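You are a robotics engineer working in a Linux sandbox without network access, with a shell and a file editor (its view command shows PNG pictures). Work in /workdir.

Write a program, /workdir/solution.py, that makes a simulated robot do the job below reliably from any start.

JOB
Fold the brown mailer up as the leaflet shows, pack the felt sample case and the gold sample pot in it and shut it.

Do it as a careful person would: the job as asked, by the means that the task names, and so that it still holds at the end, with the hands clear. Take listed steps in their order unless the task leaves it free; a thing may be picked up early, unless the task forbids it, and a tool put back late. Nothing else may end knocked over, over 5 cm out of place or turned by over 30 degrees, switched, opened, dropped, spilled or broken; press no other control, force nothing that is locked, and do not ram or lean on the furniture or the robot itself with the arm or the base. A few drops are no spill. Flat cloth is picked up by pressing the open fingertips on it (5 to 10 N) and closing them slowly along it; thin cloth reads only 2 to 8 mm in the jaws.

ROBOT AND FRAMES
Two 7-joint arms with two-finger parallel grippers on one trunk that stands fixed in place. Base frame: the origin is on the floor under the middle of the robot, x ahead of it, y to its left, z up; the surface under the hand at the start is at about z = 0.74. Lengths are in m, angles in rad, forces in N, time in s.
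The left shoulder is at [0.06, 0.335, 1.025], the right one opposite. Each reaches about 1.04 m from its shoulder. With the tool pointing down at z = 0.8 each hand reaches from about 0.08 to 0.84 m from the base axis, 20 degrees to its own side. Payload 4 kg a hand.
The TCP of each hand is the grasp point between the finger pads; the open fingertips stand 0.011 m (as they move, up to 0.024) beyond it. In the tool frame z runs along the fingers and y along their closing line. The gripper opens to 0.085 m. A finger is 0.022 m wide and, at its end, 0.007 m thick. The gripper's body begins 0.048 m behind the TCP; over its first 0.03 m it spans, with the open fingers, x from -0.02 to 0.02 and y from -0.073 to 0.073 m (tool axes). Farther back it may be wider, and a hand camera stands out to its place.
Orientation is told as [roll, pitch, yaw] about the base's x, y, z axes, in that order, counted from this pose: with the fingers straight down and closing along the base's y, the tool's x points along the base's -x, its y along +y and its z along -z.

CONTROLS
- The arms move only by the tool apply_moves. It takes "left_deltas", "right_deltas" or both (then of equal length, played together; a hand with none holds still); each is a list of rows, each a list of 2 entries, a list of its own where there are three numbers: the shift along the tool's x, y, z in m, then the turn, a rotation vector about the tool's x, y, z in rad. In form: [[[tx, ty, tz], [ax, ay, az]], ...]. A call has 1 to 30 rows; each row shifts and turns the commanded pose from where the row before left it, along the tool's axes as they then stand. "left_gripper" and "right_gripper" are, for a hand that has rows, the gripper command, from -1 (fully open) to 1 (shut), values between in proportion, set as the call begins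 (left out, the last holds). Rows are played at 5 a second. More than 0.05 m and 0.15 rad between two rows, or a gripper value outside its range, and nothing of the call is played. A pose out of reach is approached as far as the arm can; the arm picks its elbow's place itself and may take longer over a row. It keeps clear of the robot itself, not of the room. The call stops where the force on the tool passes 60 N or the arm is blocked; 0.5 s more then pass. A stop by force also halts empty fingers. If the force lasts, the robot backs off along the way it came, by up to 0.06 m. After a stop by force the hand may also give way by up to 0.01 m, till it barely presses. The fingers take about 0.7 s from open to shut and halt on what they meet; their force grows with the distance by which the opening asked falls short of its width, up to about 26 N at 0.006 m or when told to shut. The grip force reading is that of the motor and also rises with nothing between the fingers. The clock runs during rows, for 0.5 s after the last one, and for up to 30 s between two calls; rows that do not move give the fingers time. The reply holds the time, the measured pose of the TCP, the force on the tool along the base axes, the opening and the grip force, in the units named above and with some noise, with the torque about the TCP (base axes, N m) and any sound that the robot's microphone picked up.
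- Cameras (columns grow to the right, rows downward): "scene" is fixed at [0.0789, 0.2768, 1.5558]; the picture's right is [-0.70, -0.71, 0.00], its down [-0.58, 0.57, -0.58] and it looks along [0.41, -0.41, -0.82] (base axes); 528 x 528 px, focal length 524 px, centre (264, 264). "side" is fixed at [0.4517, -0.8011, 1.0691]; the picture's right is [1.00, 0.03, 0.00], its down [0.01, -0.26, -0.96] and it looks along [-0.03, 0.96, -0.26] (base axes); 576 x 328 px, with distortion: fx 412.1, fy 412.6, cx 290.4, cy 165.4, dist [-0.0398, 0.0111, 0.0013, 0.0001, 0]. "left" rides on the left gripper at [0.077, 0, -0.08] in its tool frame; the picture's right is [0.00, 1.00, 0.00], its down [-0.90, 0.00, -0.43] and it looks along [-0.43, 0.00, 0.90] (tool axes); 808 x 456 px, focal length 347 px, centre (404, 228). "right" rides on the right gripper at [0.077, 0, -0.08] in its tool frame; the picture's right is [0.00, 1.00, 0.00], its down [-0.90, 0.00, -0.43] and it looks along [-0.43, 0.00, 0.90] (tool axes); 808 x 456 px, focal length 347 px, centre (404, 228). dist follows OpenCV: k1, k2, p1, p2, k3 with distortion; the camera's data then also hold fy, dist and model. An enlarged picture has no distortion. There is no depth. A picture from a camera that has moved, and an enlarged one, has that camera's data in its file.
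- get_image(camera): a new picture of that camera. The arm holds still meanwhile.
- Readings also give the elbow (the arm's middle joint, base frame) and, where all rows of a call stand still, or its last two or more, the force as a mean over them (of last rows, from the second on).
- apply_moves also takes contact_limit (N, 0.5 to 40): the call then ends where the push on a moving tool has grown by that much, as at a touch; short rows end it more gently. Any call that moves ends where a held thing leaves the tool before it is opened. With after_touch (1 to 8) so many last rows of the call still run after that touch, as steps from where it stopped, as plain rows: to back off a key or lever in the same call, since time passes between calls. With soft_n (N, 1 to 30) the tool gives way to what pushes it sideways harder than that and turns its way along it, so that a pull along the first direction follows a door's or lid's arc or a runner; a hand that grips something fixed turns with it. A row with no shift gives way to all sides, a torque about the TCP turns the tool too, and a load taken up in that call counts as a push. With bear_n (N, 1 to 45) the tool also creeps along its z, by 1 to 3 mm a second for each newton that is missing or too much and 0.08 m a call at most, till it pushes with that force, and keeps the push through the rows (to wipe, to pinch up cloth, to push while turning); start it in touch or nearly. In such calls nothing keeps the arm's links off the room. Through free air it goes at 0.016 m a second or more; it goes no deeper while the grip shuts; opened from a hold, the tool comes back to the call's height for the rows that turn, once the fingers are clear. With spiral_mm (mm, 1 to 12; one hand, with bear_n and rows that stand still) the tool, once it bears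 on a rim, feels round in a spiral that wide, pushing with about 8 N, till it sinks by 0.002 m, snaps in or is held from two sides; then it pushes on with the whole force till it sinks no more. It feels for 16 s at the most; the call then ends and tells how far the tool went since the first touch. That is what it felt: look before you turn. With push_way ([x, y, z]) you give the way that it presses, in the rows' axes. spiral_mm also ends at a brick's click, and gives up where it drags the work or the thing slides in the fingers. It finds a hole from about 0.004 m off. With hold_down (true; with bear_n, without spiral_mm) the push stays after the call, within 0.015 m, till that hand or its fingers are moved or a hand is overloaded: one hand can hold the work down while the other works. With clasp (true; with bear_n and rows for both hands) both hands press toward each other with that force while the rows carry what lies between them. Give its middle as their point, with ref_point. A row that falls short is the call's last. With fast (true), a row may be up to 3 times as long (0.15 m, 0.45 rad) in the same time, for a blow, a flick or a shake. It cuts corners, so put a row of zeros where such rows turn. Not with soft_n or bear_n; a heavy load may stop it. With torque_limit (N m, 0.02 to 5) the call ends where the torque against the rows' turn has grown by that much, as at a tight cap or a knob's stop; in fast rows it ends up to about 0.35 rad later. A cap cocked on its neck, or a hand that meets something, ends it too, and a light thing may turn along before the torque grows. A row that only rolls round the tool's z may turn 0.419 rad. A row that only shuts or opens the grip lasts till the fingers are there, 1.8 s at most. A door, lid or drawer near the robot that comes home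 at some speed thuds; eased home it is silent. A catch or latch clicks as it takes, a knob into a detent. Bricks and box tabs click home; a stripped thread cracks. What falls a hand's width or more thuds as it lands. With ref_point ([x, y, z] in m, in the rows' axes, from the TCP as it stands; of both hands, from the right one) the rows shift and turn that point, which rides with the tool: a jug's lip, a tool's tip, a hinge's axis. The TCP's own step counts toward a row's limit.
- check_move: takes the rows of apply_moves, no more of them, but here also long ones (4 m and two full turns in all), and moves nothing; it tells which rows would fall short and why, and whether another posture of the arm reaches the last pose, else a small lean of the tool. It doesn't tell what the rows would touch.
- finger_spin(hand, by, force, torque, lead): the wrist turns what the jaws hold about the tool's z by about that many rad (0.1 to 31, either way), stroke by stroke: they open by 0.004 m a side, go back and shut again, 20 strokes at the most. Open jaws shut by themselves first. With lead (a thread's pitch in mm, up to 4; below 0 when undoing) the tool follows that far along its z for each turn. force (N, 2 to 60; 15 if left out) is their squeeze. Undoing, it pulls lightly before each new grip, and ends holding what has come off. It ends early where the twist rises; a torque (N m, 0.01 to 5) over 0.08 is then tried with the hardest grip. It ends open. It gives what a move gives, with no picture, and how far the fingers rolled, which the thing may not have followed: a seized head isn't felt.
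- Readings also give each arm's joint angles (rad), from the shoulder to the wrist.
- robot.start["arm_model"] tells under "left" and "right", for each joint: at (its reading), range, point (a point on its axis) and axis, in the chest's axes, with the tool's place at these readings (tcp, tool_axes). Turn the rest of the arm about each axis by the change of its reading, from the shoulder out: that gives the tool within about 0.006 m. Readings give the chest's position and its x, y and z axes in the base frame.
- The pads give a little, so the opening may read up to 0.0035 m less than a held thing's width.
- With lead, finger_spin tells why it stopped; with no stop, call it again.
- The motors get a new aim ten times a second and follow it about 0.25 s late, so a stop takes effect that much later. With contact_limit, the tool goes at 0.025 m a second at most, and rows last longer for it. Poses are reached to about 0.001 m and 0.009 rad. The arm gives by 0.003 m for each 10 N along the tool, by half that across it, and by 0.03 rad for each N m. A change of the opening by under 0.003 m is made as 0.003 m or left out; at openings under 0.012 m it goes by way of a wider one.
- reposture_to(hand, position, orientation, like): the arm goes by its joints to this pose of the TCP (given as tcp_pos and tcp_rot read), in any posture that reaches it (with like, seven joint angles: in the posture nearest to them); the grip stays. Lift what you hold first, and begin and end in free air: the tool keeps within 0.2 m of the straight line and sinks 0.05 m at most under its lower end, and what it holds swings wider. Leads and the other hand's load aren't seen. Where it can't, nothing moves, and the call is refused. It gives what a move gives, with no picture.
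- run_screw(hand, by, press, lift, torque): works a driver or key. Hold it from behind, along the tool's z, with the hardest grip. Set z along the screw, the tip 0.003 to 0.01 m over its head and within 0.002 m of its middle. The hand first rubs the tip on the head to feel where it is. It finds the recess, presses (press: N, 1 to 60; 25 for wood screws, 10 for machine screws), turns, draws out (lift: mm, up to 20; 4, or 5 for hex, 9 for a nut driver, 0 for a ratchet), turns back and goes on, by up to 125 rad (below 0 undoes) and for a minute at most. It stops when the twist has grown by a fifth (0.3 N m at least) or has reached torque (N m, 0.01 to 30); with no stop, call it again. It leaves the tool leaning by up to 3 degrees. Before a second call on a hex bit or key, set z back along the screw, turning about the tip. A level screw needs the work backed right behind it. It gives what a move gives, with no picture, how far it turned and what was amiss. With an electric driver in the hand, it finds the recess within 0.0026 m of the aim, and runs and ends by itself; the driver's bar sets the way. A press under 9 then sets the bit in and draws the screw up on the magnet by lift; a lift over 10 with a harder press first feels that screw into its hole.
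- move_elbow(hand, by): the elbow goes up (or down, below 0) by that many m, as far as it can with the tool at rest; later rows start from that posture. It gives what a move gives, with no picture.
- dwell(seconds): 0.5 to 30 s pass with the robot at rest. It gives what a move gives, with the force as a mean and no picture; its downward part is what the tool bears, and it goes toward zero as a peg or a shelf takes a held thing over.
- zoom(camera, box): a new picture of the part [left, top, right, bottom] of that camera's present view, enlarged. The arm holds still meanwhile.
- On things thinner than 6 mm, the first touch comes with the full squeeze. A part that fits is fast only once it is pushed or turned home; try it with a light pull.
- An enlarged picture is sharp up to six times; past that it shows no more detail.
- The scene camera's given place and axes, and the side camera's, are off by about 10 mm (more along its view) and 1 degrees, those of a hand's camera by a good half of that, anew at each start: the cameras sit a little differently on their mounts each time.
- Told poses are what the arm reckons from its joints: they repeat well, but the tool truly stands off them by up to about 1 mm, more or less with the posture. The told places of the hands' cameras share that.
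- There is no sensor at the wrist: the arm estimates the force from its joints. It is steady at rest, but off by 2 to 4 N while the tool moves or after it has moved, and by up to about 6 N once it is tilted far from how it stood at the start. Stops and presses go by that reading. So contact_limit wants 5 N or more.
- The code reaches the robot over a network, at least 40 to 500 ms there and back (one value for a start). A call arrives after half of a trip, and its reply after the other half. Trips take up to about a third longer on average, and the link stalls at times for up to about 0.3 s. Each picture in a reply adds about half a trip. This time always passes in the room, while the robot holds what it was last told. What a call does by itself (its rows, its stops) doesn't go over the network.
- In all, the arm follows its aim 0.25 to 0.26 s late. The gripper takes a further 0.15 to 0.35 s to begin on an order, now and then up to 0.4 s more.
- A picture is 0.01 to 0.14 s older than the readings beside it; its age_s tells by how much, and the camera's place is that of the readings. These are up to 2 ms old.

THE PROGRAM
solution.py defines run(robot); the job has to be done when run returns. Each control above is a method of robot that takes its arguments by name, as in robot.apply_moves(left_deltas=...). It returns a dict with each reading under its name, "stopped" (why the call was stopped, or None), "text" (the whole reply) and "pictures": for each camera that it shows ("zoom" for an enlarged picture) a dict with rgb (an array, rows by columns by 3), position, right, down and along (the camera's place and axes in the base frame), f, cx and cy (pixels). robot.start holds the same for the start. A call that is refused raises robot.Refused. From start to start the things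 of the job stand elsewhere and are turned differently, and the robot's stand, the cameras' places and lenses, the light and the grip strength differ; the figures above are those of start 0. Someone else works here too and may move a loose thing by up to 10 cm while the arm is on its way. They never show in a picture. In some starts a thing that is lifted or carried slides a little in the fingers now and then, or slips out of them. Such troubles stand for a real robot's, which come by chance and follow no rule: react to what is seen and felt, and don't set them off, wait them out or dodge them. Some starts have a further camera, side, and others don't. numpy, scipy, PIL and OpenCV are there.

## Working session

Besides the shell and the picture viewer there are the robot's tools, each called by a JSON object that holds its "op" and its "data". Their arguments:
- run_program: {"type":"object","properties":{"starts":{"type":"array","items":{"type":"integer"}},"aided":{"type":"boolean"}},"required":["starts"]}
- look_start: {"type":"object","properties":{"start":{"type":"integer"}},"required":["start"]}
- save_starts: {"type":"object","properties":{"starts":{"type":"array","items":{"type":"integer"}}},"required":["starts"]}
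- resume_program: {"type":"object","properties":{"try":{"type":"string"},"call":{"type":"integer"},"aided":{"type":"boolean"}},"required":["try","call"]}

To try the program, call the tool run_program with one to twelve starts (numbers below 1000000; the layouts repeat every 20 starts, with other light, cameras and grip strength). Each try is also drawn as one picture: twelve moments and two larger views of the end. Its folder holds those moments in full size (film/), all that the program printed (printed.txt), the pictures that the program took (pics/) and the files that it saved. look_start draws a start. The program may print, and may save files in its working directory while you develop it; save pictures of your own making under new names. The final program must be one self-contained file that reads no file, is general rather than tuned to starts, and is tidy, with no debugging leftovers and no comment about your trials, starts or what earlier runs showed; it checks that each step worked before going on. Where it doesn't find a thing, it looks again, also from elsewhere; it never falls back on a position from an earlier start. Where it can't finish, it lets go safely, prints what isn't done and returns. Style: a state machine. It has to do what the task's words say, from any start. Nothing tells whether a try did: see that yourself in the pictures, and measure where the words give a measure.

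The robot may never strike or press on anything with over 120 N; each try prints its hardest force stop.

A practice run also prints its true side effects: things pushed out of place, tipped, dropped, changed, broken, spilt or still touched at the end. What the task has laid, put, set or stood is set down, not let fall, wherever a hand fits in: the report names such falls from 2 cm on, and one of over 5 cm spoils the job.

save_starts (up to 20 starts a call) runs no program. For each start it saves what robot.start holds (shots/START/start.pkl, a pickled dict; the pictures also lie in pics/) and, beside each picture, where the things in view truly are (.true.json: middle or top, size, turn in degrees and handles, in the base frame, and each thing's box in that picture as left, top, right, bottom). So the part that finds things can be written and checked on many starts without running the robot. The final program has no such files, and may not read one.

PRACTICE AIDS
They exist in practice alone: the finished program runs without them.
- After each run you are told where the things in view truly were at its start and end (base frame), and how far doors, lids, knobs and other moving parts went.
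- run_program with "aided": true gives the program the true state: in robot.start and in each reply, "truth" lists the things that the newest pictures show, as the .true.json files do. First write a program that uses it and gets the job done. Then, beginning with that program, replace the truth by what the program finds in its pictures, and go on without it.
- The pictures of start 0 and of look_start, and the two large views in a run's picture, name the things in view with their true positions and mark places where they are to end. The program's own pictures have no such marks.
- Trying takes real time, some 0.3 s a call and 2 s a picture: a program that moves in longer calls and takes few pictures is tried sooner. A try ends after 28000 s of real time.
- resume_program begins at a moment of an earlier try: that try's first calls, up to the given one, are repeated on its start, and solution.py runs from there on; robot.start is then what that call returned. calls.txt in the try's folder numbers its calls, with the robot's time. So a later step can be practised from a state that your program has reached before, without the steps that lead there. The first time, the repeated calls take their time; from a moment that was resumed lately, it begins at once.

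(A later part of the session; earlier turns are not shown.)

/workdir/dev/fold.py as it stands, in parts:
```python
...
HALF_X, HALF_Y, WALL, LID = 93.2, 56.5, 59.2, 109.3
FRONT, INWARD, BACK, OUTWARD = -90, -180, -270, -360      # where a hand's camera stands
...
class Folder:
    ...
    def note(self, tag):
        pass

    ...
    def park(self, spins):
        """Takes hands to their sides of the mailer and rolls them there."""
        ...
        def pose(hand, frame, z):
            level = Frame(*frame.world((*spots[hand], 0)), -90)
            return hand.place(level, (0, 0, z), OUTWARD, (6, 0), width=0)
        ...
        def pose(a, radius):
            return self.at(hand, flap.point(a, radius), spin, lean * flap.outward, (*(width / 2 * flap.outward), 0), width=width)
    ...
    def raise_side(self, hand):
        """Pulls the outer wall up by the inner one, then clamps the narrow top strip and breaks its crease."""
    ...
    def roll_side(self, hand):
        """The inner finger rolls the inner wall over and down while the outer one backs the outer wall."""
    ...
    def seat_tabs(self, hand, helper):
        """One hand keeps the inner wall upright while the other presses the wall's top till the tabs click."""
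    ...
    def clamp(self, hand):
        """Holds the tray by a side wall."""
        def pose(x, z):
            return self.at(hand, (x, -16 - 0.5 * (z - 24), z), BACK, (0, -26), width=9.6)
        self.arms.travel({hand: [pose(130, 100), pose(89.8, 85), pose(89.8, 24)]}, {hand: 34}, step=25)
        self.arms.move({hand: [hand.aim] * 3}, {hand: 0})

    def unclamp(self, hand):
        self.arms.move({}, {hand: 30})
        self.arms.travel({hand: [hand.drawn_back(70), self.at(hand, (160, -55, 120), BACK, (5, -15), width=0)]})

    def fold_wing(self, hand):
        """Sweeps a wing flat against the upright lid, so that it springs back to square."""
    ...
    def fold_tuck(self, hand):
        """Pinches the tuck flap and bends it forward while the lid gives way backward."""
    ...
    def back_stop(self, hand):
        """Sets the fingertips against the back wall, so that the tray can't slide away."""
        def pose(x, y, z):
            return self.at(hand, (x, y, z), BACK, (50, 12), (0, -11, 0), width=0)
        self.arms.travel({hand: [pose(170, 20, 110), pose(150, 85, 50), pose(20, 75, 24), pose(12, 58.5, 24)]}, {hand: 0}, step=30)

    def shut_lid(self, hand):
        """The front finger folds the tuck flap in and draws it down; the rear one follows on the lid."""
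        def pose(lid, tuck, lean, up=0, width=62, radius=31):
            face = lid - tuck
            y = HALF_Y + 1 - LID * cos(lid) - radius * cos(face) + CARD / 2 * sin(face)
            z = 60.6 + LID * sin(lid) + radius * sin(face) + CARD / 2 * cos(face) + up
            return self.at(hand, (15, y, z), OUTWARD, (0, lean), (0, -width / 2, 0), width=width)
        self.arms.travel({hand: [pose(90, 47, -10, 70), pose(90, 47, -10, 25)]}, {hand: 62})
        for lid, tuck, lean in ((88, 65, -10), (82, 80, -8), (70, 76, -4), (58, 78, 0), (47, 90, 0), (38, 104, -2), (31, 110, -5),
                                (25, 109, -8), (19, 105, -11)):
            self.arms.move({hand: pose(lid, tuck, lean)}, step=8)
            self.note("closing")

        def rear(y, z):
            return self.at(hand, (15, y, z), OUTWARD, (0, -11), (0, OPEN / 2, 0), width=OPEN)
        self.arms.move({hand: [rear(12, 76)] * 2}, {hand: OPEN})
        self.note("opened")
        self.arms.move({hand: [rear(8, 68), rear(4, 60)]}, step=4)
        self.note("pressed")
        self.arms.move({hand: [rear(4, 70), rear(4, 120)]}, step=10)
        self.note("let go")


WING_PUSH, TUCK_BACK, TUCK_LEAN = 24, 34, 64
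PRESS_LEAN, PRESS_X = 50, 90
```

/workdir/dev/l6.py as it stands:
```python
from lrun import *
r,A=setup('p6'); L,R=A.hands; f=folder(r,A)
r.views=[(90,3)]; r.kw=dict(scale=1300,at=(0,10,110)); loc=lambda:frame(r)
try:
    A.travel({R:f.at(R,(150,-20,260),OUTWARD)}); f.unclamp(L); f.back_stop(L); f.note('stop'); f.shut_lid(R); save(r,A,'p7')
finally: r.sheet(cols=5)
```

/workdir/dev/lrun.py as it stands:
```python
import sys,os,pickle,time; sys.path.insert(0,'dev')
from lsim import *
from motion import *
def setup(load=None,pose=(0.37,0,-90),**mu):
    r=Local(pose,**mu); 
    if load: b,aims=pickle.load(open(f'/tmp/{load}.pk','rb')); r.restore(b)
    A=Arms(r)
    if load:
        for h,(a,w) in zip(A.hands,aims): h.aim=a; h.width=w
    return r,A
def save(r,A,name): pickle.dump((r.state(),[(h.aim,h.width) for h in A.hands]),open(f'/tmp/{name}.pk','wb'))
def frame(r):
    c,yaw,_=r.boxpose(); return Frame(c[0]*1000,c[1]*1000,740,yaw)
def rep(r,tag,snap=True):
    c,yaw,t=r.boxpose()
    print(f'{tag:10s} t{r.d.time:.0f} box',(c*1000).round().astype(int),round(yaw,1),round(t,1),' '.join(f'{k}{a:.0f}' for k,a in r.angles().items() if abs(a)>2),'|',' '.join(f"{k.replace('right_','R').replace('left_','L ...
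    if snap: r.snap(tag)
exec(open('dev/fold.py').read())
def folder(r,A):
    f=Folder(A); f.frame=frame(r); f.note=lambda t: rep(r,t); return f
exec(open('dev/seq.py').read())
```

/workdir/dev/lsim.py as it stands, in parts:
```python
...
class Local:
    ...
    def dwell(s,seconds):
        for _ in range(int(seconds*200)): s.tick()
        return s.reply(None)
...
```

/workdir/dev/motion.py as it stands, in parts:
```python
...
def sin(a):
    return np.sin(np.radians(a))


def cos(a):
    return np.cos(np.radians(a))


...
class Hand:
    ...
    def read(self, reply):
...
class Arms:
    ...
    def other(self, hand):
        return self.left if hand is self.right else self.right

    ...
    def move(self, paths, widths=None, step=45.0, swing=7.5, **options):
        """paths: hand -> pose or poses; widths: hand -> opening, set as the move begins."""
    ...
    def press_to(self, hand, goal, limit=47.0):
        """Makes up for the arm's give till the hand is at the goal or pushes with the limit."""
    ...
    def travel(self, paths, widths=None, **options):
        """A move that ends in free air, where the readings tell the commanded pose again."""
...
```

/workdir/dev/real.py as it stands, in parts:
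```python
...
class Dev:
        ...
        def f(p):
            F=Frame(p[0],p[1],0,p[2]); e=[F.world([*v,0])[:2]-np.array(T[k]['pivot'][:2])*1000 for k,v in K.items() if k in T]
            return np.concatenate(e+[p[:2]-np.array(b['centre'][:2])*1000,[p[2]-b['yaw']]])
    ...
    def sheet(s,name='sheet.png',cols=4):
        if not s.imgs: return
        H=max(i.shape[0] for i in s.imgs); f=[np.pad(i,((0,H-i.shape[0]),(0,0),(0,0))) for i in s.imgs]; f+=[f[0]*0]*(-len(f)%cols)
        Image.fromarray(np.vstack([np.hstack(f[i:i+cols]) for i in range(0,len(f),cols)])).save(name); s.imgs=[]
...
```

View /workdir/t.png

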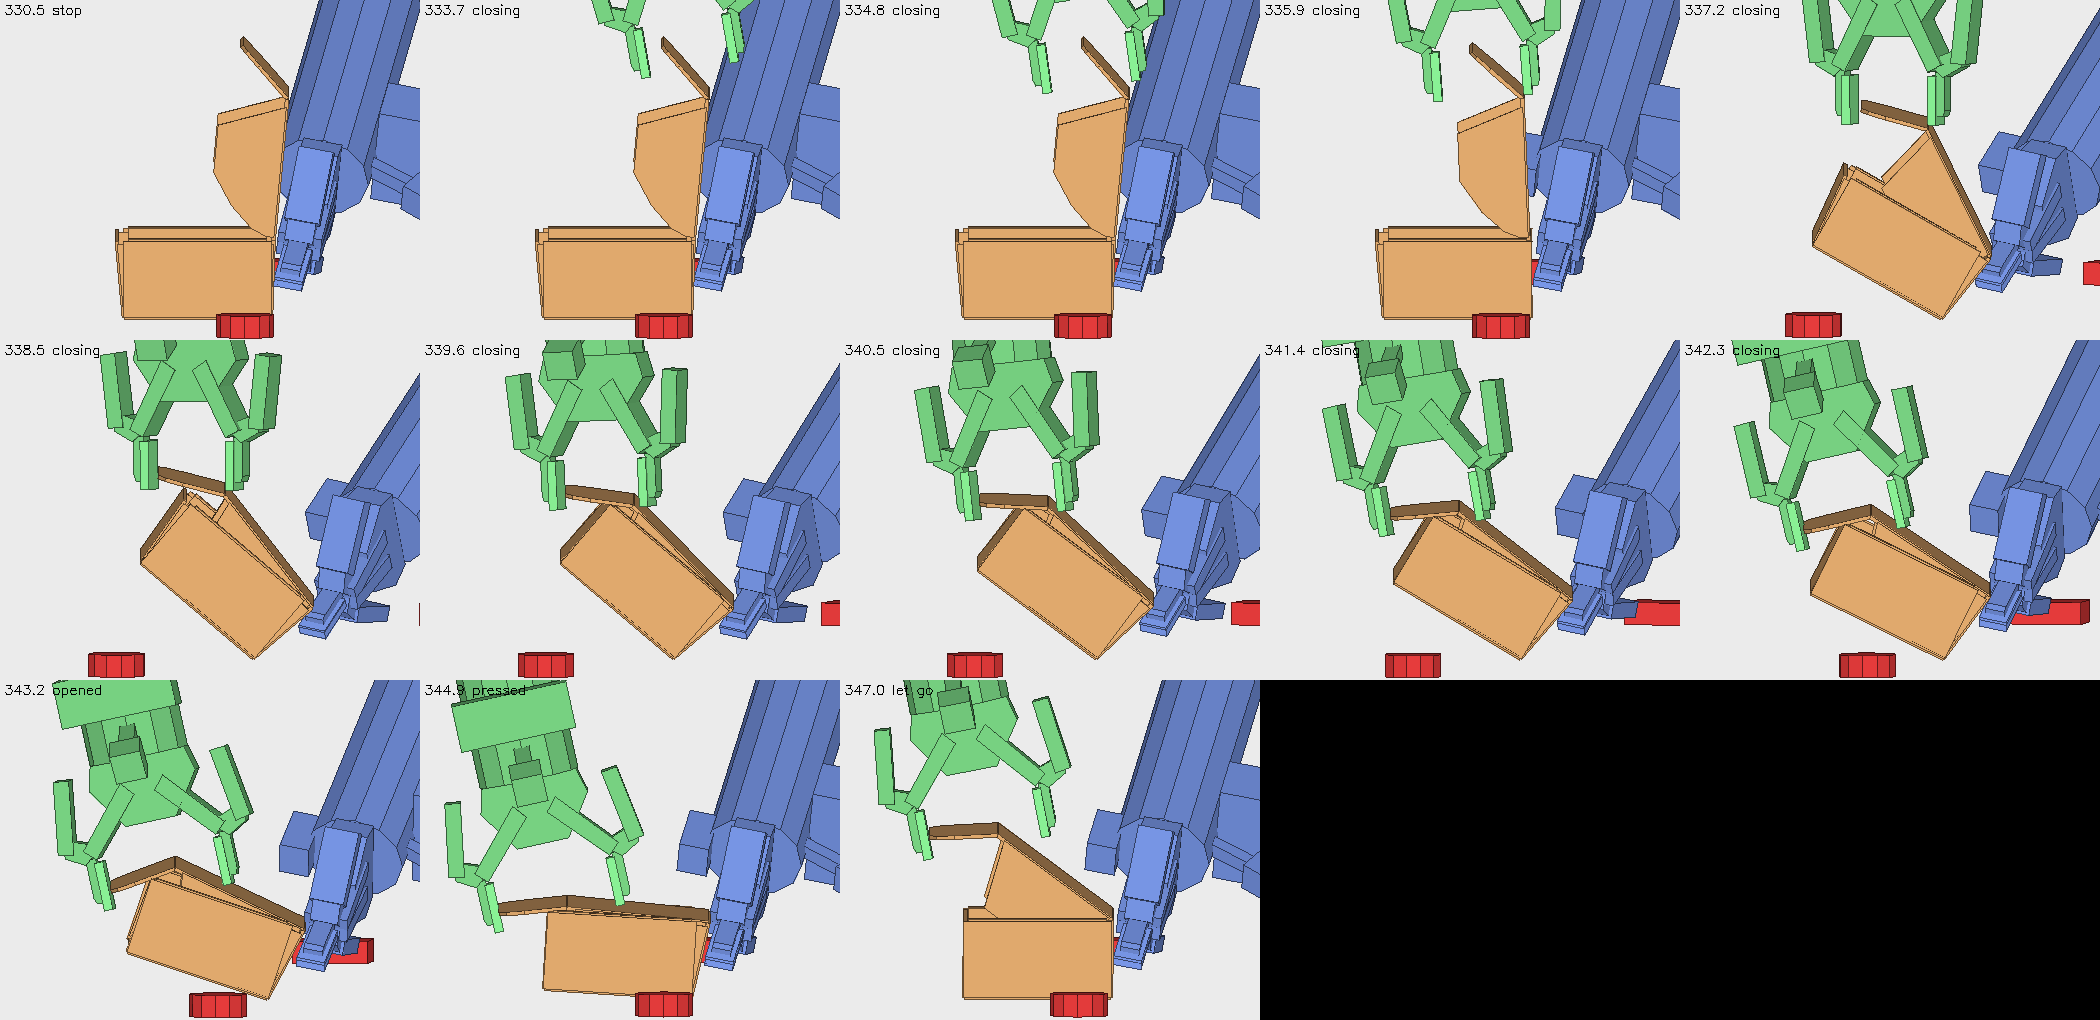

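```bash
cd /workdir && python - <<'E'
s=open('dev/fold.py').read()
s=s.replace("""(0, lean), (0, -width / 2, 0), width=width)
        self.arms.travel({hand: [pose(90, 47, -10, 70), pose(90, 47, -10, 25)]}, {hand: 62})
        for lid, tuck, lean in ((88, 65, -10), (82, 80, -8), (70, 76, -4),""","""(0, lean), (0, -width / 2 - np.interp(face, (-10, 10), (0, 7)), 0), width=width)
        self.arms.travel({hand: [pose(97, 50, 0, 70), pose(97, 50, 0, 25)]}, {hand: 62})
        for lid, tuck, lean in ((94, 55, 0), (88, 70, 0), (80, 80, 0), (70, 76, 0),""")
s=s.replace("radius=31):","radius=29):")
open('dev/fold.py','w').write(s)
E
python dev/l6.py 2>&1 | tail -28 | /tmp/flt
```

```text
stop       t330 box [459 -55 741] -89.3 0.0 front85 back88 lid-3 tuck47 rwing90 lwing90 | Lpad1:lout=16 Lpad0:lin=18 Lpad1:back=1 !Lelb=367 
closing    t333 box [459 -54 741] -89.1 0.0 front85 back90 lid-2 tuck50 rwing90 lwing90 | Lpad1:back=0 Rpad0:tuck=1 
closing    t335 box [459 -54 741] -89.1 0.0 front85 back92 lid3 tuck58 rwing90 lwing90 | Rpad0:tuck=2 
closing    t336 box [459 -53 741] -89.1 0.0 front85 back92 lid12 tuck69 rwing90 lwing90 | Rpad0:tuck=3 
closing    t337 box [459 -53 741] -89.1 0.1 front85 back92 lid23 tuck62 rwing90 lwing90 | Rpad0:tuck=3 
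closing    t338 box [459 -52 741] -89.1 0.0 front85 back92 lid36 tuck60 rwing90 lwing90 | Rpad0:tuck=3 
closing    t339 box [461 -53 741] -88.7 0.0 front85 back92 lid49 tuck70 rwing90 lwing90 | Rpad0:tuck=5 Lpad1:back=2 
closing    t340 box [459 -53 741] -88.3 0.1 front85 back84 lid67 tuck73 rwing90 lwing90 | Lpad1:back=3 Rpad0:tuck=6 Lpad0:back=3 Lknuckle0:back=2 
closing    t341 box [460 -52 741] -87.4 0.1 front85 back83 lid75 tuck76 rwing90 lwing90 | Lknuckle0:back=3 Lpad0:back=4 Rpad0:tuck=6 
closing    t342 box [460 -52 741] -86.9 0.1 front88 back83 lid81 tuck72 rwing89 lwing90 | Lpad0:back=4 Rpad0:tuck=7 Lknuckle0:back=3 
closing    t343 box [460 -51 741] -87.1 0.1 front92 back83 lid87 tuck65 rwing89 lwing90 | Lknuckle0:back=2 Lpad0:back=5 Rpad0:tuck=7 
opened     t344 box [461 -51 741] -87.3 0.0 front92 back92 lid79 tuck54 rwing89 lwing90 | Lpad0:back=4 Rpad0:tuck=8 Lpad1:back=2 
pressed    t346 box [459 -51 741] -87.5 0.0 front92 back92 lid87 tuck46 rwing89 lwing90 | Lpad1:back=1 Rpad0:tuck=1 Rpad1:lid=4 
let go     t348 box [458 -51 741] -87.7 0.0 front92 back92 lid57 tuck51 rwing89 lwing90 | Rpad1:lid=3 Rpad0:tuck=1 
```

View /workdir/t.png

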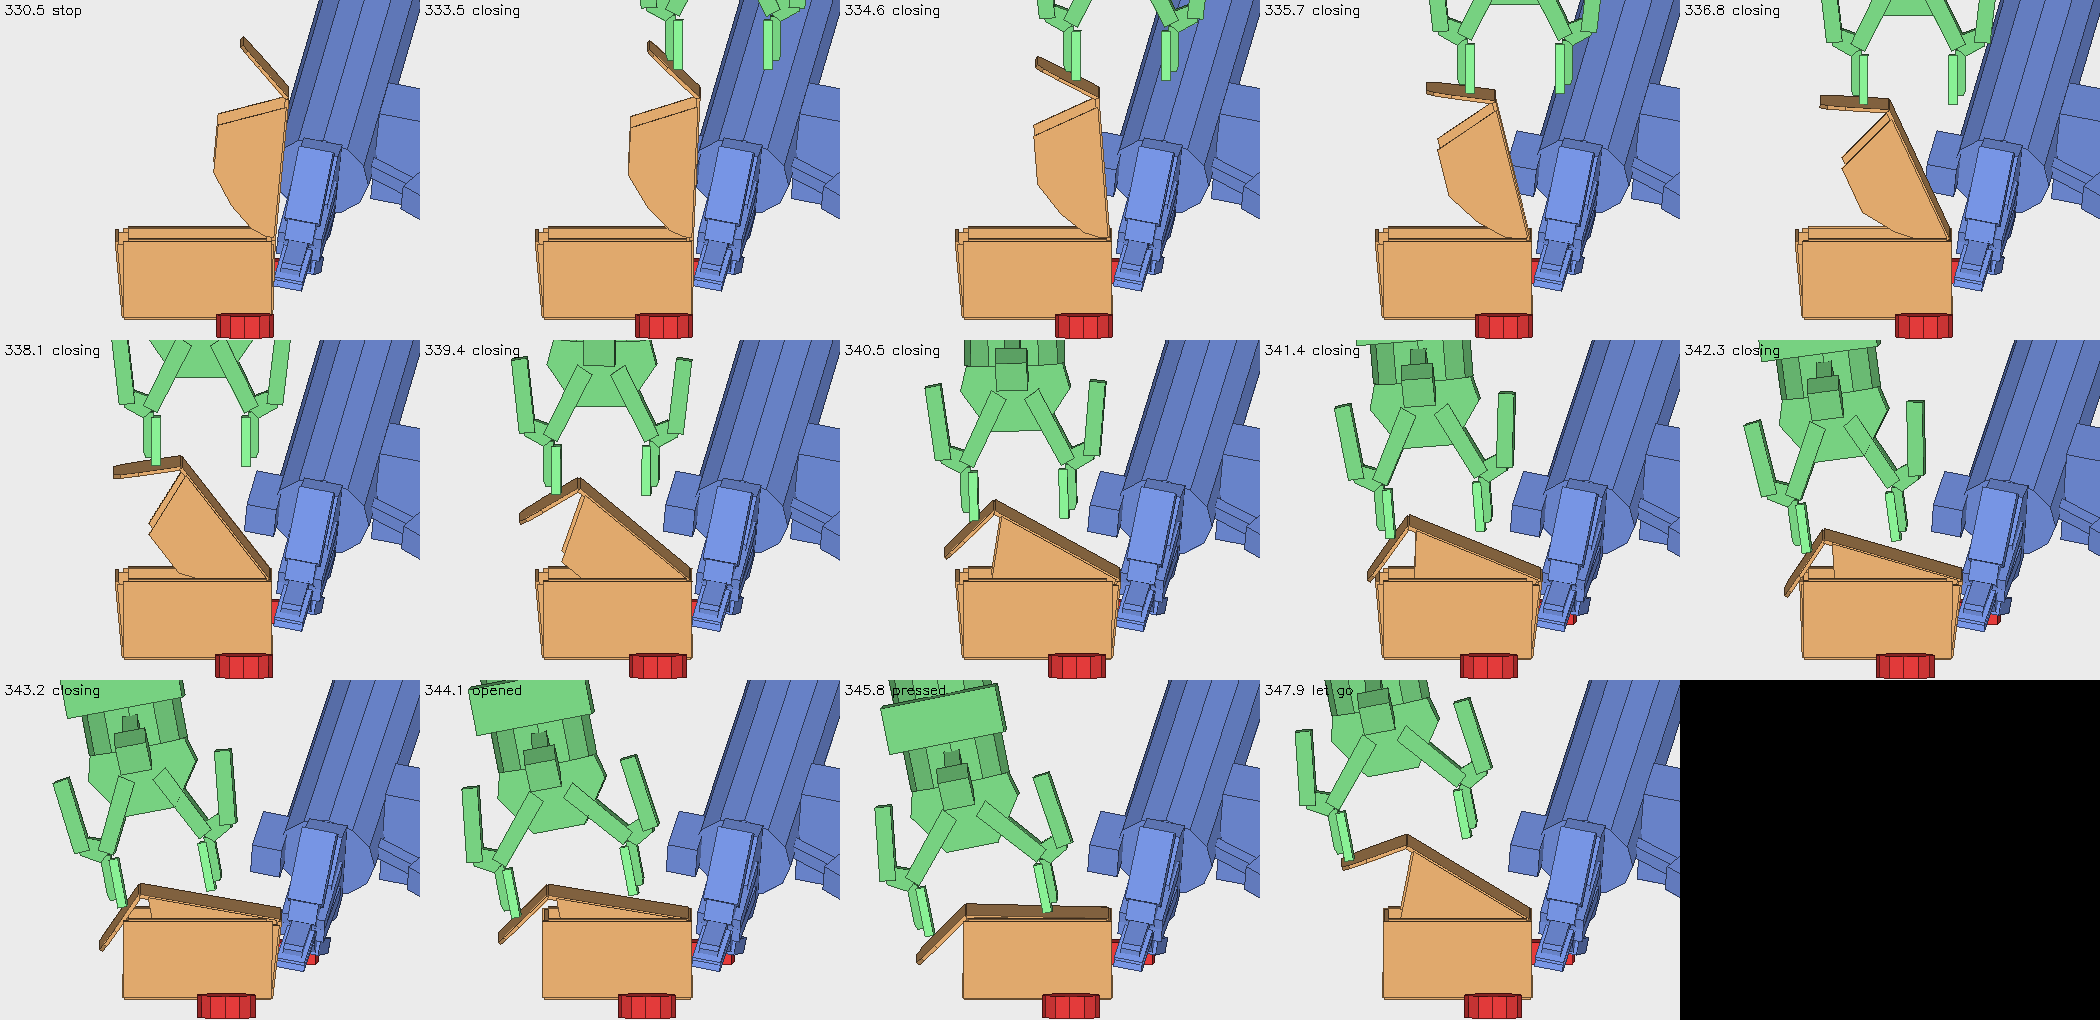

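```bash
cd /workdir && python - <<'E'
s=open('dev/fold.py').read()
i=s.index("        def pose(lid, tuck, lean, up=0"); j=s.index("        def rear(y, z):")
s=s[:i]+'''        def pose(angle, radius, lean=0):
            at = 15, HALF_Y - radius * cos(angle), 60.6 + radius * sin(angle)
            return self.at(hand, at, OUTWARD, (0, lean), (0, -31, 0), width=62)
        self.arms.travel({hand: [pose(80, 205), pose(80, 160)]}, {hand: 62})
        for angle, radius, lean in ((78, 135, 0), (70, 124, 0), (57, 124, 0), (45, 122, 0), (33, 112, 0), (25, TUCK_IN, 0),
                                    (17, TUCK_IN, -4), (9, TUCK_IN, -8), (3, TUCK_IN + 1, -12)):
            self.arms.move({hand: pose(angle, radius, lean)}, step=8)
            self.note("closing")

'''+s[j:]
s=s.replace("pose(20, 75, 24), pose(12, 58.5, 24)]","pose(20, 75, 48), pose(12, 58, 48)]")
s=s.replace("WING_PUSH, TUCK_BACK, TUCK_LEAN = 24, 34, 64","WING_PUSH, TUCK_BACK, TUCK_LEAN, TUCK_IN = 24, 34, 64, 98")
open('dev/fold.py','w').write(s)
E
python dev/l6.py 2>&1 | tail -28 | /tmp/flt
```

```text
stop       t330 box [458 -55 741] -89.3 0.0 front85 back88 lid-3 tuck47 rwing90 lwing90 | Lpad1:lout=16 Lpad0:lin=18 Lpad1:back=0 !Lelb=367 
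closing    t333 box [458 -54 741] -89.1 0.0 front85 back88 lid-3 tuck47 rwing90 lwing90 | Lpad1:back=0 
closing    t335 box [458 -54 741] -89.0 0.0 front85 back88 lid-3 tuck47 rwing90 lwing90 | Lpad1:back=0 
closing    t336 box [458 -52 741] -88.9 0.0 front85 back92 tuck47 rwing90 lwing90 | Rpad1:lid=6 Rpad1:tuck=0 Lblock:lid=2 
closing    t337 box [438 -73 766] -68.5 26.2 front85 back81 lid57 tuck48 rwing90 lwing90 | Rpad1:lid=27 Lblock:lid=5 Lpad1:back=5 Lpad0:back=13 Rpad1:tuck=7 
closing    t338 box [441 -70 775] -69.2 37.4 front85 back81 lid79 tuck39 rwing90 lwing90 | Lpad0:back=23 Rpad1:lid=23 Rpad0:tuck=16 Lpad0:lid=21 
closing    t340 box [445 -70 788] -74.0 55.9 front92 back80 lid94 tuck41 rwing90 lwing90 | Lpad0:lid=26 Rpad1:lid=20 Rpad0:tuck=23 
closing    t340 box [441 -71 785] -74.1 51.6 front92 back80 lid94 tuck39 rwing90 lwing90 | Rpad1:lid=16 Rpad0:tuck=11 Rpad0:front=9 
closing    t341 box [438 -71 782] -74.3 46.3 front92 back80 lid94 tuck38 rwing89 lwing90 | Rpad0:front=22 Rpad1:lid=19 Rpad0:tuck=16 
closing    t342 box [438 -69 777] -77.0 39.7 front92 back80 lid95 tuck38 rwing89 lwing90 | Rpad0:front=26 Rpad1:lid=19 Rpad0:tuck=18 Lpad1:lid=3 
opened     t343 box [432 -67 768] -82.3 28.9 front92 back80 lid94 tuck42 rwing90 lwing90 | Rpad0:front=21 Lpad1:lid=17 Rpad1:lid=33 Rpad0:tuck=17 Rknuckle0:tuck=14 Lpad1:back=6 
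pressed    t345 box [426 -66 763] -90.1 23.5 front92 back80 lid94 tuck39 rwing89 lwing89 | Rpad0:front=1 Rpad1:lid=47 Rknuckle0:tuck=15 Rpad0:tuck=15 
let go     t347 box [437 -66 741] -90.1 0.0 front92 back83 lid51 tuck47 rwing89 lwing89 | Rpad1:lid=31 Rknuckle0:tuck=12 Rpad0:tuck=10 Rpad0:front=1 
```

```bash
cd /workdir && python - <<'E'
s=open('dev/fold.py').read()
i=s.index("        self.arms.travel({hand: [pose(80, 205)"); j=s.index("        def rear(y, z):")
s=s[:i]+'''        self.arms.travel({hand: [pose(94, 205), pose(97, 160)]}, {hand: 62})
        for angle, radius, lean in ((88, 134, 0), (76, 124, 0), (57, 124, 0), (45, 122, 0), (33, 112, 0), (25, TUCK_IN, 0)):
            self.arms.move({hand: pose(angle, radius, lean)}, step=8)
            self.note("closing")
        stop = self.arms.other(hand)
        self.arms.press_to(hand, pose(25, TUCK_IN) + (stop.pose - stop.aim) * [1, 1, 0, 0, 0, 0], 14)
        self.note("bent")
        more = hand.aim - pose(25, TUCK_IN)
        for angle, radius, lean in ((17, TUCK_IN, -4), (9, TUCK_IN, -8), (3, TUCK_IN + 1, -12)):
            self.arms.move({hand: pose(angle, radius, lean) + more}, step=8)
            self.note("closing")

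'''+s[j:]
s=s.replace("24, 34, 64, 98","24, 34, 64, 102")
open('dev/fold.py','w').write(s)
E
python dev/l6.py 2>&1 | tail -28 | /tmp/flt
```

```text
stop       t330 box [458 -55 741] -89.3 0.0 front85 back88 lid-3 tuck47 rwing90 lwing90 | Lpad1:lout=16 Lpad0:lin=18 Lpad1:back=0 !Lelb=367 
closing    t334 box [458 -54 741] -89.1 0.0 front85 back88 lid-3 tuck47 rwing90 lwing90 | Lpad1:back=0 Rpad0:tuck=0 
closing    t335 box [458 -54 741] -89.1 0.0 front85 back92 lid3 tuck60 rwing90 lwing90 | Rpad0:tuck=2 
closing    t337 box [458 -53 742] -89.1 1.0 front85 back92 lid20 tuck64 rwing90 lwing90 | Rpad0:tuck=2 
closing    t338 box [457 -53 741] -89.1 0.0 front85 back92 lid34 tuck63 rwing90 lwing90 | Rpad0:tuck=2 
closing    t339 box [462 -53 741] -88.9 0.0 front85 back92 lid46 tuck80 rwing90 lwing90 | Rpad0:tuck=5 Lpad1:back=2 
closing    t341 box [463 -53 741] -88.3 0.1 front85 back92 lid53 tuck102 rwing90 lwing90 | Lpad1:back=5 Rpad0:tuck=7 
bent       t342 box [463 -54 741] -86.8 0.1 front85 back92 lid50 tuck118 rwing89 lwing90 | Lpad1:back=5 Rpad0:tuck=6 
closing    t343 box [463 -55 741] -86.2 0.0 front85 back92 lid56 tuck117 rwing89 lwing90 | Lpad1:back=4 Rpad0:tuck=5 
closing    t344 box [463 -55 741] -86.1 0.0 front85 back92 lid64 tuck116 rwing89 lwing90 | Lpad1:back=4 Rpad0:tuck=4 
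closing    t345 box [463 -55 741] -86.2 0.0 front85 back92 lid70 tuck114 rwing89 lwing90 | Lpad1:back=4 Rpad0:tuck=4 
opened     t346 box [461 -55 741] -86.8 0.0 front81 back92 lid68 tuck96 rwing89 lwing90 | Lpad1:back=4 Rpad0:tuck=3 Rpad1:lid=8 
pressed    t347 box [456 -56 741] -87.3 0.0 front81 back92 lid88 tuck90 rwing89 lwing90 | Rpad1:lid=5 
let go     t349 box [456 -56 741] -87.7 0.0 front81 back92 lid48 tuck63 rwing89 lwing90 | Rpad1:lid=1 Rpad0:tuck=1 
```

```bash
cd /workdir && python - <<'E'
s=open('dev/fold.py').read()
s=s.replace("at = 15, HALF_Y - radius","at = 0, HALF_Y - radius").replace("(15, y, z), OUTWARD, (0, -11)","(0, y, z), OUTWARD, (0, -11)").replace("pose(20, 75, 48), pose(12, 58, 48)]","pose(10, 75, 48), pose(2, 59, 48)]")
s=s.replace("24, 34, 64, 102","24, 34, 64, 104")
s=s.replace("""        self.arms.move({hand: [rear(4, 70), rear(4, 120)]}, step=10)
""","""        self.arms.move({hand: [rear(4, 66)]}, step=2)
        self.note("easing")
        self.arms.move({hand: [rear(4, 75), rear(4, 140)]}, step=10)
""")
open('dev/fold.py','w').write(s)
E
python dev/l6.py 2>&1 | tail -9 | /tmp/flt
cat > dev/t2.py <<'E'
def trial(d,f,A,L,R):
    d.half=130; loc=d.frame
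    f.frame=loc(); f.raise_side(L); f.roll_side(L); f.seat_tabs(L,R); d.sheet('s1.png')
    d.half=150
    f.park({R:BACK}); f.frame=loc(); f.clamp(L); f.frame=loc(); f.fold_wing(R)
    f.clamp(R); f.unclamp(L); f.frame=loc(); f.fold_wing(L); f.unclamp(R); f.clamp(L); f.frame=loc()
    f.park({R:OUTWARD}); f.fold_tuck(R); d.sheet('s2.png')
    A.travel({R:f.at(R,(150,-20,260),OUTWARD)}); f.unclamp(L); f.frame=loc(); f.back_stop(L); f.note('stop'); f.shut_lid(R)
    d.robot.dwell(seconds=5); f.note('later')
E
cat dev/motion.py dev/fold.py dev/seq.py dev/real.py dev/t2.py > solution.py
```

```text
closing    t341 box [464 -62 741] -90.0 0.1 front85 back92 lid53 tuck94 rwing90 lwing90 | Lpad1:back=5 Rpad0:tuck=4 
bent       t342 box [463 -62 741] -90.0 0.1 front85 back92 lid51 tuck114 rwing89 lwing90 | Lpad1:back=5 Rpad0:tuck=6 
closing    t343 box [464 -62 741] -90.0 0.1 front85 back92 lid59 tuck114 rwing89 lwing90 | Lpad1:back=5 Rpad0:tuck=5 
closing    t344 box [464 -61 741] -90.0 0.0 front85 back92 lid67 tuck113 rwing89 lwing90 | Lpad1:back=5 Rpad0:tuck=4 
closing    t345 box [464 -61 741] -90.0 0.0 front85 back92 lid73 tuck110 rwing89 lwing90 | Lpad1:back=4 Rpad0:tuck=5 
opened     t346 box [461 -61 741] -89.8 0.0 front81 back92 lid68 tuck96 rwing89 lwing90 | Lpad1:back=5 Rpad0:tuck=4 Rpad1:lid=2 
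pressed    t347 box [457 -61 741] -89.6 0.0 front81 back92 lid88 tuck90 rwing89 lwing90 | Rpad1:lid=3 
easing     t349 box [457 -61 741] -89.6 0.0 front81 back92 lid83 tuck93 rwing89 lwing90 | Rpad1:lid=1 
let go     t351 box [457 -61 741] -89.6 0.0 front81 back92 lid75 tuck96 rwing89 lwing90 |  
```

{"op": "resume_program", "data": {"try": "032_start14", "call": 211, "aided": true}}

```text
start 14: the program ran to its end; ended at 466 s after 107 calls; force stops 0; side effects: assay box flap is still touched; assay box left side is still touched; assay box left inner is still touched; picture: runs/033_start14/film.png
truly, at the start (base frame, m): brown mailer middle [0.466, -0.018, 0.741], turned -97.0 degrees; felt sample case middle [0.491, 0.345, 0.748], turned 49.0 degrees; brown mailer inside top [0.47, -0.018, 0.743], turned -97.0 degrees; gold sample pot middle [0.426, -0.306, 0.748], turned 153.0 degrees; brown mailer left inner wall middle [0.488, 0.169, 0.741], turned to 0.0 degrees (shut 90.0, open 0.0); brown mailer left wall top middle [0.484, 0.137, 0.741], turned to 0.0 degrees (shut 90.0, open 0.0); brown mailer left outer wall middle [0.481, 0.105, 0.741], turned to -0.0 degrees (shut 90.0, open 0.0); brown mailer left back ear middle [0.564, 0.087, 0.741], turned to 0.0 degrees (shut 90.0, open 0.0); brown mailer left front ear middle [0.396, 0.106, 0.741], turned to -0.0 degrees (shut 90.0, open 0.0); brown mailer left lid wing middle [0.649, 0.066, 0.741], turned to 0.0 degrees (shut 90.0, open 0.0); brown mailer right inner wall middle [0.445, -0.205, 0.741], turned to 0.0 degrees (shut 90.0, open 0.0); brown mailer right wall top middle [0.448, -0.172, 0.741], turned to 0.0 degrees (shut 90.0, open 0.0); brown mailer back wall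 middle [0.552, -0.028, 0.741], turned to -0.0 degrees (shut 90.0, open 0.0); brown mailer right outer wall middle [0.452, -0.14, 0.741], turned to -0.0 degrees (shut 90.0, open 0.0); brown mailer right back ear middle [0.537, -0.141, 0.741], turned to 0.0 degrees (shut 90.0, open 0.0); brown mailer front wall middle [0.381, -0.008, 0.741], turned to 0.0 degrees (shut 90.0, open 0.0)
truly, at the end (base frame, m): brown mailer middle [0.448, 0.055, 0.742], turned -106.0 degrees; felt sample case middle [0.491, 0.345, 0.748], turned 49.0 degrees; brown mailer inside top [0.451, 0.054, 0.743], turned -106.0 degrees; gold sample pot middle [0.426, -0.306, 0.748], turned 153.0 degrees; brown mailer left front ear middle [0.441, 0.151, 0.771], turned to 89.5 degrees (shut 90.0, open 0.0); brown mailer tuck flap middle [0.527, 0.033, 0.916], turned to 79.2 degrees (shut 90.0, open 0.0); brown mailer left inner wall middle [0.471, 0.139, 0.773], turned to 102.5 degrees (shut 90.0, open 0.0); brown mailer left outer wall middle [0.473, 0.145, 0.771], turned to 89.8 degrees (shut 90.0, open 0.0); brown mailer left wall top middle [0.472, 0.142, 0.801], turned to 77.8 degrees (shut 90.0, open 0.0); brown mailer left back ear middle [0.506, 0.133, 0.772], turned to 89.5 degrees (shut 90.0, open 0.0); brown mailer lid middle [0.528, 0.033, 0.851], turned to -14.9 degrees (shut 90.0, open 0.0); brown mailer right lid wing middle [0.488, -0.039, 0.86], turned to 94.0 degrees (shut 90.0, open 0.0); brown mailer front wall middle [0.392, 0.071, 0.771], turned to 88.3 degrees (shut 90.0, open 0.0); brown mailer left lid wing middle [0.531, 0.116, 0.86], turned to 91.8 degrees (shut 90.0, open 0.0); brown mailer back wall middle [0.505, 0.039, 0.771], turned to 83.2 degrees (shut 90.0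, open 0.0); brown mailer right wall top middle [0.423, -0.032, 0.801], turned to 77.9 degrees (shut 90.0, open 0.0)
truly, parts that move: brown mailer left inner wall turns from 90 (shut) to 0 (open) degrees: 0 at the start, -12.6 to 110.1 on the way, 102.5 at the end; brown mailer left wall top turns from 90 (shut) to 0 (open) degrees: 0 at the start, -3.6 to 97.9 on the way, 77.8 at the end; brown mailer left outer wall turns from 90 (shut) to 0 (open) degrees: -0 at the start, -2 to 90.4 on the way, 89.8 at the end; brown mailer left back ear turns from 90 (shut) to 0 (open) degrees: 0 at the start, -76.5 to 132.8 on the way, 89.5 at the end; brown mailer left front ear turns from 90 (shut) to 0 (open) degrees: -0 at the start, -78.9 to 150.2 on the way, 89.5 at the end; brown mailer left lid wing turns from 90 (shut) to 0 (open) degrees: 0 at the start, -1.1 to 172 on the way, 91.8 at the end; brown mailer right inner wall turns from 90 (shut) to 0 (open) degrees: 0 at the start, -11.5 to 112.2 on the way, 101.3 at the end; brown mailer right wall top turns from 90 (shut) to 0 (open) degrees: 0 at the start, -3.3 to 80.9 on the way, 77.9 at the end
.473, -0.015, 0.743] -97.0 1 back87 front88 lbe89 lfe89 lin81 lout89 ltop85 rin98 rtop81 tuck4 L[1,6,-4]w18e[2,-1,11] R[-9,-9,38]w0e[2,2,0] E71
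press     #61 t378 [0.474, -0.014, 0.743] -97.0 1 back87 front88 lbe89 lfe89 lin82 lout89 ltop84 rin98 rtop81 tuck4 L[1,4,-4]w18e[3,0,11] R[-9,-8,38]w0e[3,3,0] E72
shut      #63 t380 [0.474, -0.014, 0.743] -97.0 1 back87 front88 lbe89 lfe89 lin88 lout89 ltop80 rin98 rtop81 tuck4 L[1,5,-3]w17e[3,0,11] R[-9,-8,38]w0e[3,3,0] E72
free      #72 t392 [0.44, 0.06, 0.796] -110.0 33 front88 lbe89 lfe89 lin81 lout88 ltop73 rbe90 rin98 rtop81 tuck4 L[1,1,0]w27e[0,0,0] R[-1,-3,-1]w0e[0,0,0] E114
frame [ 439.9   57.9 -106.5]
frame [ 445.2   56.6 -106.3]
behind    #79 t413 [0.445, 0.057, 0.741] -106.0 0 back88 front88 lbe90 lfe90 lin110 lout90 ltop70 rbe90 rtop81 L[1,1,4]w9e[0,0,0] R[-1,-1,0]w0e[0,-1,1] E114
flat      #81 t418 [0.45, 0.057, 0.743] -104.0 1 front88 lbe90 lfe90 lin109 lout90 ltop71 lid-11 rbe90 rin100 rwing172 rtop80 tuck4 L[4,2,2]w10e[1,1,1] R[-5,-2,0]w0e[-1,-1,-1] E73
wing      #83 t423 [0.446, 0.057, 0.742] -106.0 0 back86 front88 lbe90 lfe90 lin110 lout90 ltop71 rfe90 rwing94 rtop80 L[0,2,3]w10e[0,0,1] R[0,-2,-1]w0e[1,0,1] E72
frame [ 445.8   55.6 -106.1]
behind    #90 t437 [0.446, 0.056, 0.742] -106.0 0 back87 front88 lbe90 ltop75 rbe90 rfe90 rin101 rwing94 rout90 rtop80 L[0,2,0]w0e[1,0,0] R[0,-1,0]w10e[0,0,0] E246
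flat      #92 t441 [0.449, 0.053, 0.743] -108.0 1 front88 lbe90 lwing172 ltop78 lid-12 rbe90 rfe90 rin101 rwing94 rout90 rtop79 tuck4 L[-2,4,0]w0e[-1,1,-1] R[3,-5,-1]w10e[2,-2,0] E254
wing      #94 t444 [0.446, 0.056, 0.742] -106.0 0 back86 front88 lfe90 lwing92 ltop78 rbe90 rfe90 rin101 rwing94 rout90 rtop79 L[0,1,2]w0e[-1,1,0] R[0,-2,-1]w10e[0,0,0] E316
frame [ 446.6   55.6 -105.9]
pinched   #103 t461 [0.447, 0.055, 0.742] -106.0 0 back87 front88 lbe90 lfe90 lin102 lwing92 lout90 ltop78 rwing94 rtop78 tuck9 L[1,-1,0]w10e[0,1,0] R[1,-2,-1]w3e[0,1,0] E316
tuck      #105 t464 [0.448, 0.055, 0.742] -105.0 0 back83 front88 lbe90 lfe90 lin102 lwing92 lout90 ltop78 lid-22 rwing94 rtop78 tuck93 L[3,-2,1]w10e[0,1,0] R[-1,-2,2]w3e[0,2,5] E285
  # 106 right hand out of reach, approached as far as the arm can: row 2 (row 2: the arm would meet the robot's body; short by 0.016 m and 0.122 rad)
TROUBLE the right hand does not reach
trouble   #107 t465 [0.448, 0.055, 0.742] -106.0 0 back83 front88 lbe90 lfe90 lin102 lwing92 lout90 ltop78 lid-15 rwing94 rtop78 tuck79 L[2,-1,0]w10e[0,1,0] R[0,-2,3]w3e[0,0,0] E285
```

```bash
cd /workdir; head -48 runs/033_start14/printed.txt | sed -E 's/ (rfe|rbe|rout)(89|90)//g' | cut -c1-230
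```

```text
frame [469.5 -16.3 -97.3]
lifted    #6 t314 [0.47, -0.017, 0.741] -97.0 0 back88 front88 lbe67 lfe76 lin62 rin98 rtop81 L[-2,12,17]w86e[2,7,7] R[-3,-4,32]w0e[0,-1,0] E84
pinched   #11 t321 [0.47, -0.017, 0.741] -97.0 0 back88 front88 lbe67 lfe76 lin72 lout6 ltop12 rin98 rtop81 L[2,0,0]w3e[0,-1,1] R[-4,-3,32]w0e[0,0,0] E126
raised    #13 t324 [0.47, -0.016, 0.742] -97.0 0 back86 front87 lfe89 lin-13 lout89 ltop-4 rin98 rtop81 L[1,2,-8]w3e[1,0,-3] R[-4,-3,33]w0e[1,0,0] E130
  # 15 stopped in row 5 (left hand): the held thing left the tool; the commanded pose is now the measured one
regrip    #18 t330 [0.47, -0.016, 0.741] -97.0 0 back87 front88 lbe90 lfe90 lin-3 lout90 rin98 rtop81 L[1,2,1]w3e[0,0,0] R[-3,-2,31]w0e[0,0,0] E130
bent      #20 t334 [0.47, -0.016, 0.741] -97.0 0 back87 front88 lbe73 lfe76 lin8 lout19 ltop74 rin98 rtop81 L[-1,2,4]w3e[0,1,1] R[-2,-2,31]w0e[0,0,0] E12
roll      #24 t340 [0.47, -0.016, 0.741] -97.0 0 back86 front88 lfe77 lin10 lout23 ltop37 rin98 rtop81 L[0,2,0]w48e[0,0,-1] R[-2,-2,32]w0e[0,0,0] E179
roll      #26 t342 [0.47, -0.016, 0.741] -97.0 0 back86 front88 lbe74 lfe77 lin22 lout24 ltop54 rin98 rtop81 L[0,3,-1]w48e[0,0,0] R[-2,-2,31]w0e[0,0,0] E176
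roll      #28 t344 [0.47, -0.016, 0.741] -97.0 0 back86 front87 lbe79 lfe80 lin32 lout36 ltop63 rin98 rtop81 L[0,0,1]w48e[0,1,0] R[-2,-2,31]w0e[0,0,0] E170
roll      #30 t346 [0.47, -0.016, 0.741] -97.0 0 back86 front87 lbe86 lfe86 lin33 lout66 ltop66 rin98 rtop81 L[1,1,2]w48e[1,0,0] R[-2,-2,30]w0e[0,0,0] E165
roll      #32 t348 [0.47, -0.016, 0.741] -97.0 0 back86 front87 lbe89 lfe89 lin33 lout84 ltop64 rin98 rtop81 L[2,4,0]w48e[0,0,-1] R[-2,-2,32]w0e[0,0,0] E153
roll      #34 t350 [0.47, -0.016, 0.741] -97.0 0 back87 front87 lbe90 lfe90 lin37 lout90 ltop70 rin98 rtop81 L[0,2,1]w41e[0,0,1] R[-2,-2,31]w0e[0,0,0] E127
roll      #36 t352 [0.47, -0.016, 0.741] -97.0 0 back87 front87 lbe90 lfe90 lin44 lout90 ltop96 rin98 rtop81 L[0,2,3]w30e[1,0,1] R[-2,-2,32]w0e[0,0,0] E92
roll      #38 t353 [0.47, -0.016, 0.741] -97.0 0 back87 front88 lbe89 lfe89 lin62 lout89 ltop98 rin98 rtop81 L[0,2,12]w21e[1,0,5] R[-2,-2,31]w0e[0,0,0] E64
roll      #40 t355 [0.47, -0.016, 0.741] -97.0 0 back87 front88 lbe89 lfe89 lin69 lout89 ltop93 rin98 rtop81 L[-4,0,26]w20e[0,-3,11] R[-2,-1,30]w0e[0,0,0] E66
press     #46 t363 [0.471, -0.016, 0.742] -97.0 0 back87 front88 lbe89 lfe89 lin72 lout89 ltop91 rin98 rtop81 tuck4 L[-3,2,25]w20e[1,-2,11] R[-8,-8,24]w0e[1,0,0] E66
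shut      #48 t365 [0.471, -0.016, 0.742] -97.0 0 back87 front88 lbe89 lfe89 lin73 lout89 ltop91 rin98 rtop81 tuck4 L[-2,2,22]w20e[1,-3,11] R[-8,-9,27]w0e[1,0,0] E68
press     #51 t368 [0.471, -0.015, 0.742] -97.0 1 back87 front88 lbe89 lfe89 lin76 lout89 ltop88 rin98 rtop81 tuck4 L[1,4,-4]w19e[1,-2,10] R[-10,-9,32]w0e[1,1,0] E70
shut      #53 t370 [0.472, -0.015, 0.742] -97.0 0 back87 front88 lbe89 lfe89 lin77 lout89 ltop88 rin98 rtop81 tuck4 L[1,5,-4]w19e[2,-2,10] R[-10,-9,32]w0e[1,1,0] E70
press     #56 t373 [0.472, -0.015, 0.743] -97.0 1 back87 front88 lbe89 lfe89 lin79 lout89 ltop87 rin98 rtop81 tuck4 L[1,5,-4]w18e[2,-1,11] R[-9,-9,37]w0e[2,2,0] E71
shut      #58 t375 [0.473, -0.015, 0.743] -97.0 1 back87 front88 lbe89 lfe89 lin81 lout89 ltop85 rin98 rtop81 tuck4 L[1,6,-4]w18e[2,-1,11] R[-9,-9,38]w0e[2,2,0] E71
press     #61 t378 [0.474, -0.014, 0.743] -97.0 1 back87 front88 lbe89 lfe89 lin82 lout89 ltop84 rin98 rtop81 tuck4 L[1,4,-4]w18e[3,0,11] R[-9,-8,38]w0e[3,3,0] E72
shut      #63 t380 [0.474, -0.014, 0.743] -97.0 1 back87 front88 lbe89 lfe89 lin88 lout89 ltop80 rin98 rtop81 tuck4 L[1,5,-3]w17e[3,0,11] R[-9,-8,38]w0e[3,3,0] E72
free      #72 t392 [0.44, 0.06, 0.796] -110.0 33 front88 lbe89 lfe89 lin81 lout88 ltop73 rin98 rtop81 tuck4 L[1,1,0]w27e[0,0,0] R[-1,-3,-1]w0e[0,0,0] E114
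frame [ 439.9   57.9 -106.5]
frame [ 445.2   56.6 -106.3]
behind    #79 t413 [0.445, 0.057, 0.741] -106.0 0 back88 front88 lbe90 lfe90 lin110 lout90 ltop70 rtop81 L[1,1,4]w9e[0,0,0] R[-1,-1,0]w0e[0,-1,1] E114
flat      #81 t418 [0.45, 0.057, 0.743] -104.0 1 front88 lbe90 lfe90 lin109 lout90 ltop71 lid-11 rin100 rwing172 rtop80 tuck4 L[4,2,2]w10e[1,1,1] R[-5,-2,0]w0e[-1,-1,-1] E73
wing      #83 t423 [0.446, 0.057, 0.742] -106.0 0 back86 front88 lbe90 lfe90 lin110 lout90 ltop71 rwing94 rtop80 L[0,2,3]w10e[0,0,1] R[0,-2,-1]w0e[1,0,1] E72
frame [ 445.8   55.6 -106.1]
behind    #90 t437 [0.446, 0.056, 0.742] -106.0 0 back87 front88 lbe90 ltop75 rin101 rwing94 rtop80 L[0,2,0]w0e[1,0,0] R[0,-1,0]w10e[0,0,0] E246
flat      #92 t441 [0.449, 0.053, 0.743] -108.0 1 front88 lbe90 lwing172 ltop78 lid-12 rin101 rwing94 rtop79 tuck4 L[-2,4,0]w0e[-1,1,-1] R[3,-5,-1]w10e[2,-2,0] E254
wing      #94 t444 [0.446, 0.056, 0.742] -106.0 0 back86 front88 lfe90 lwing92 ltop78 rin101 rwing94 rtop79 L[0,1,2]w0e[-1,1,0] R[0,-2,-1]w10e[0,0,0] E316
frame [ 446.6   55.6 -105.9]
pinched   #103 t461 [0.447, 0.055, 0.742] -106.0 0 back87 front88 lbe90 lfe90 lin102 lwing92 lout90 ltop78 rwing94 rtop78 tuck9 L[1,-1,0]w10e[0,1,0] R[1,-2,-1]w3e[0,1,0] E316
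tuck      #105 t464 [0.448, 0.055, 0.742] -105.0 0 back83 front88 lbe90 lfe90 lin102 lwing92 lout90 ltop78 lid-22 rwing94 rtop78 tuck93 L[3,-2,1]w10e[0,1,0] R[-1,-2,2]w3e[0,2,5] E285
  # 106 right hand out of reach, approached as far as the arm can: row 2 (row 2: the arm would meet the robot's body; short by 0.016 m and 0.122 rad)
TROUBLE the right hand does not reach
trouble   #107 t465 [0.448, 0.055, 0.742] -106.0 0 back83 front88 lbe90 lfe90 lin102 lwing92 lout90 ltop78 lid-15 rwing94 rtop78 tuck79 L[2,-1,0]w10e[0,1,0] R[0,-2,3]w3e[0,0,0] E285
```

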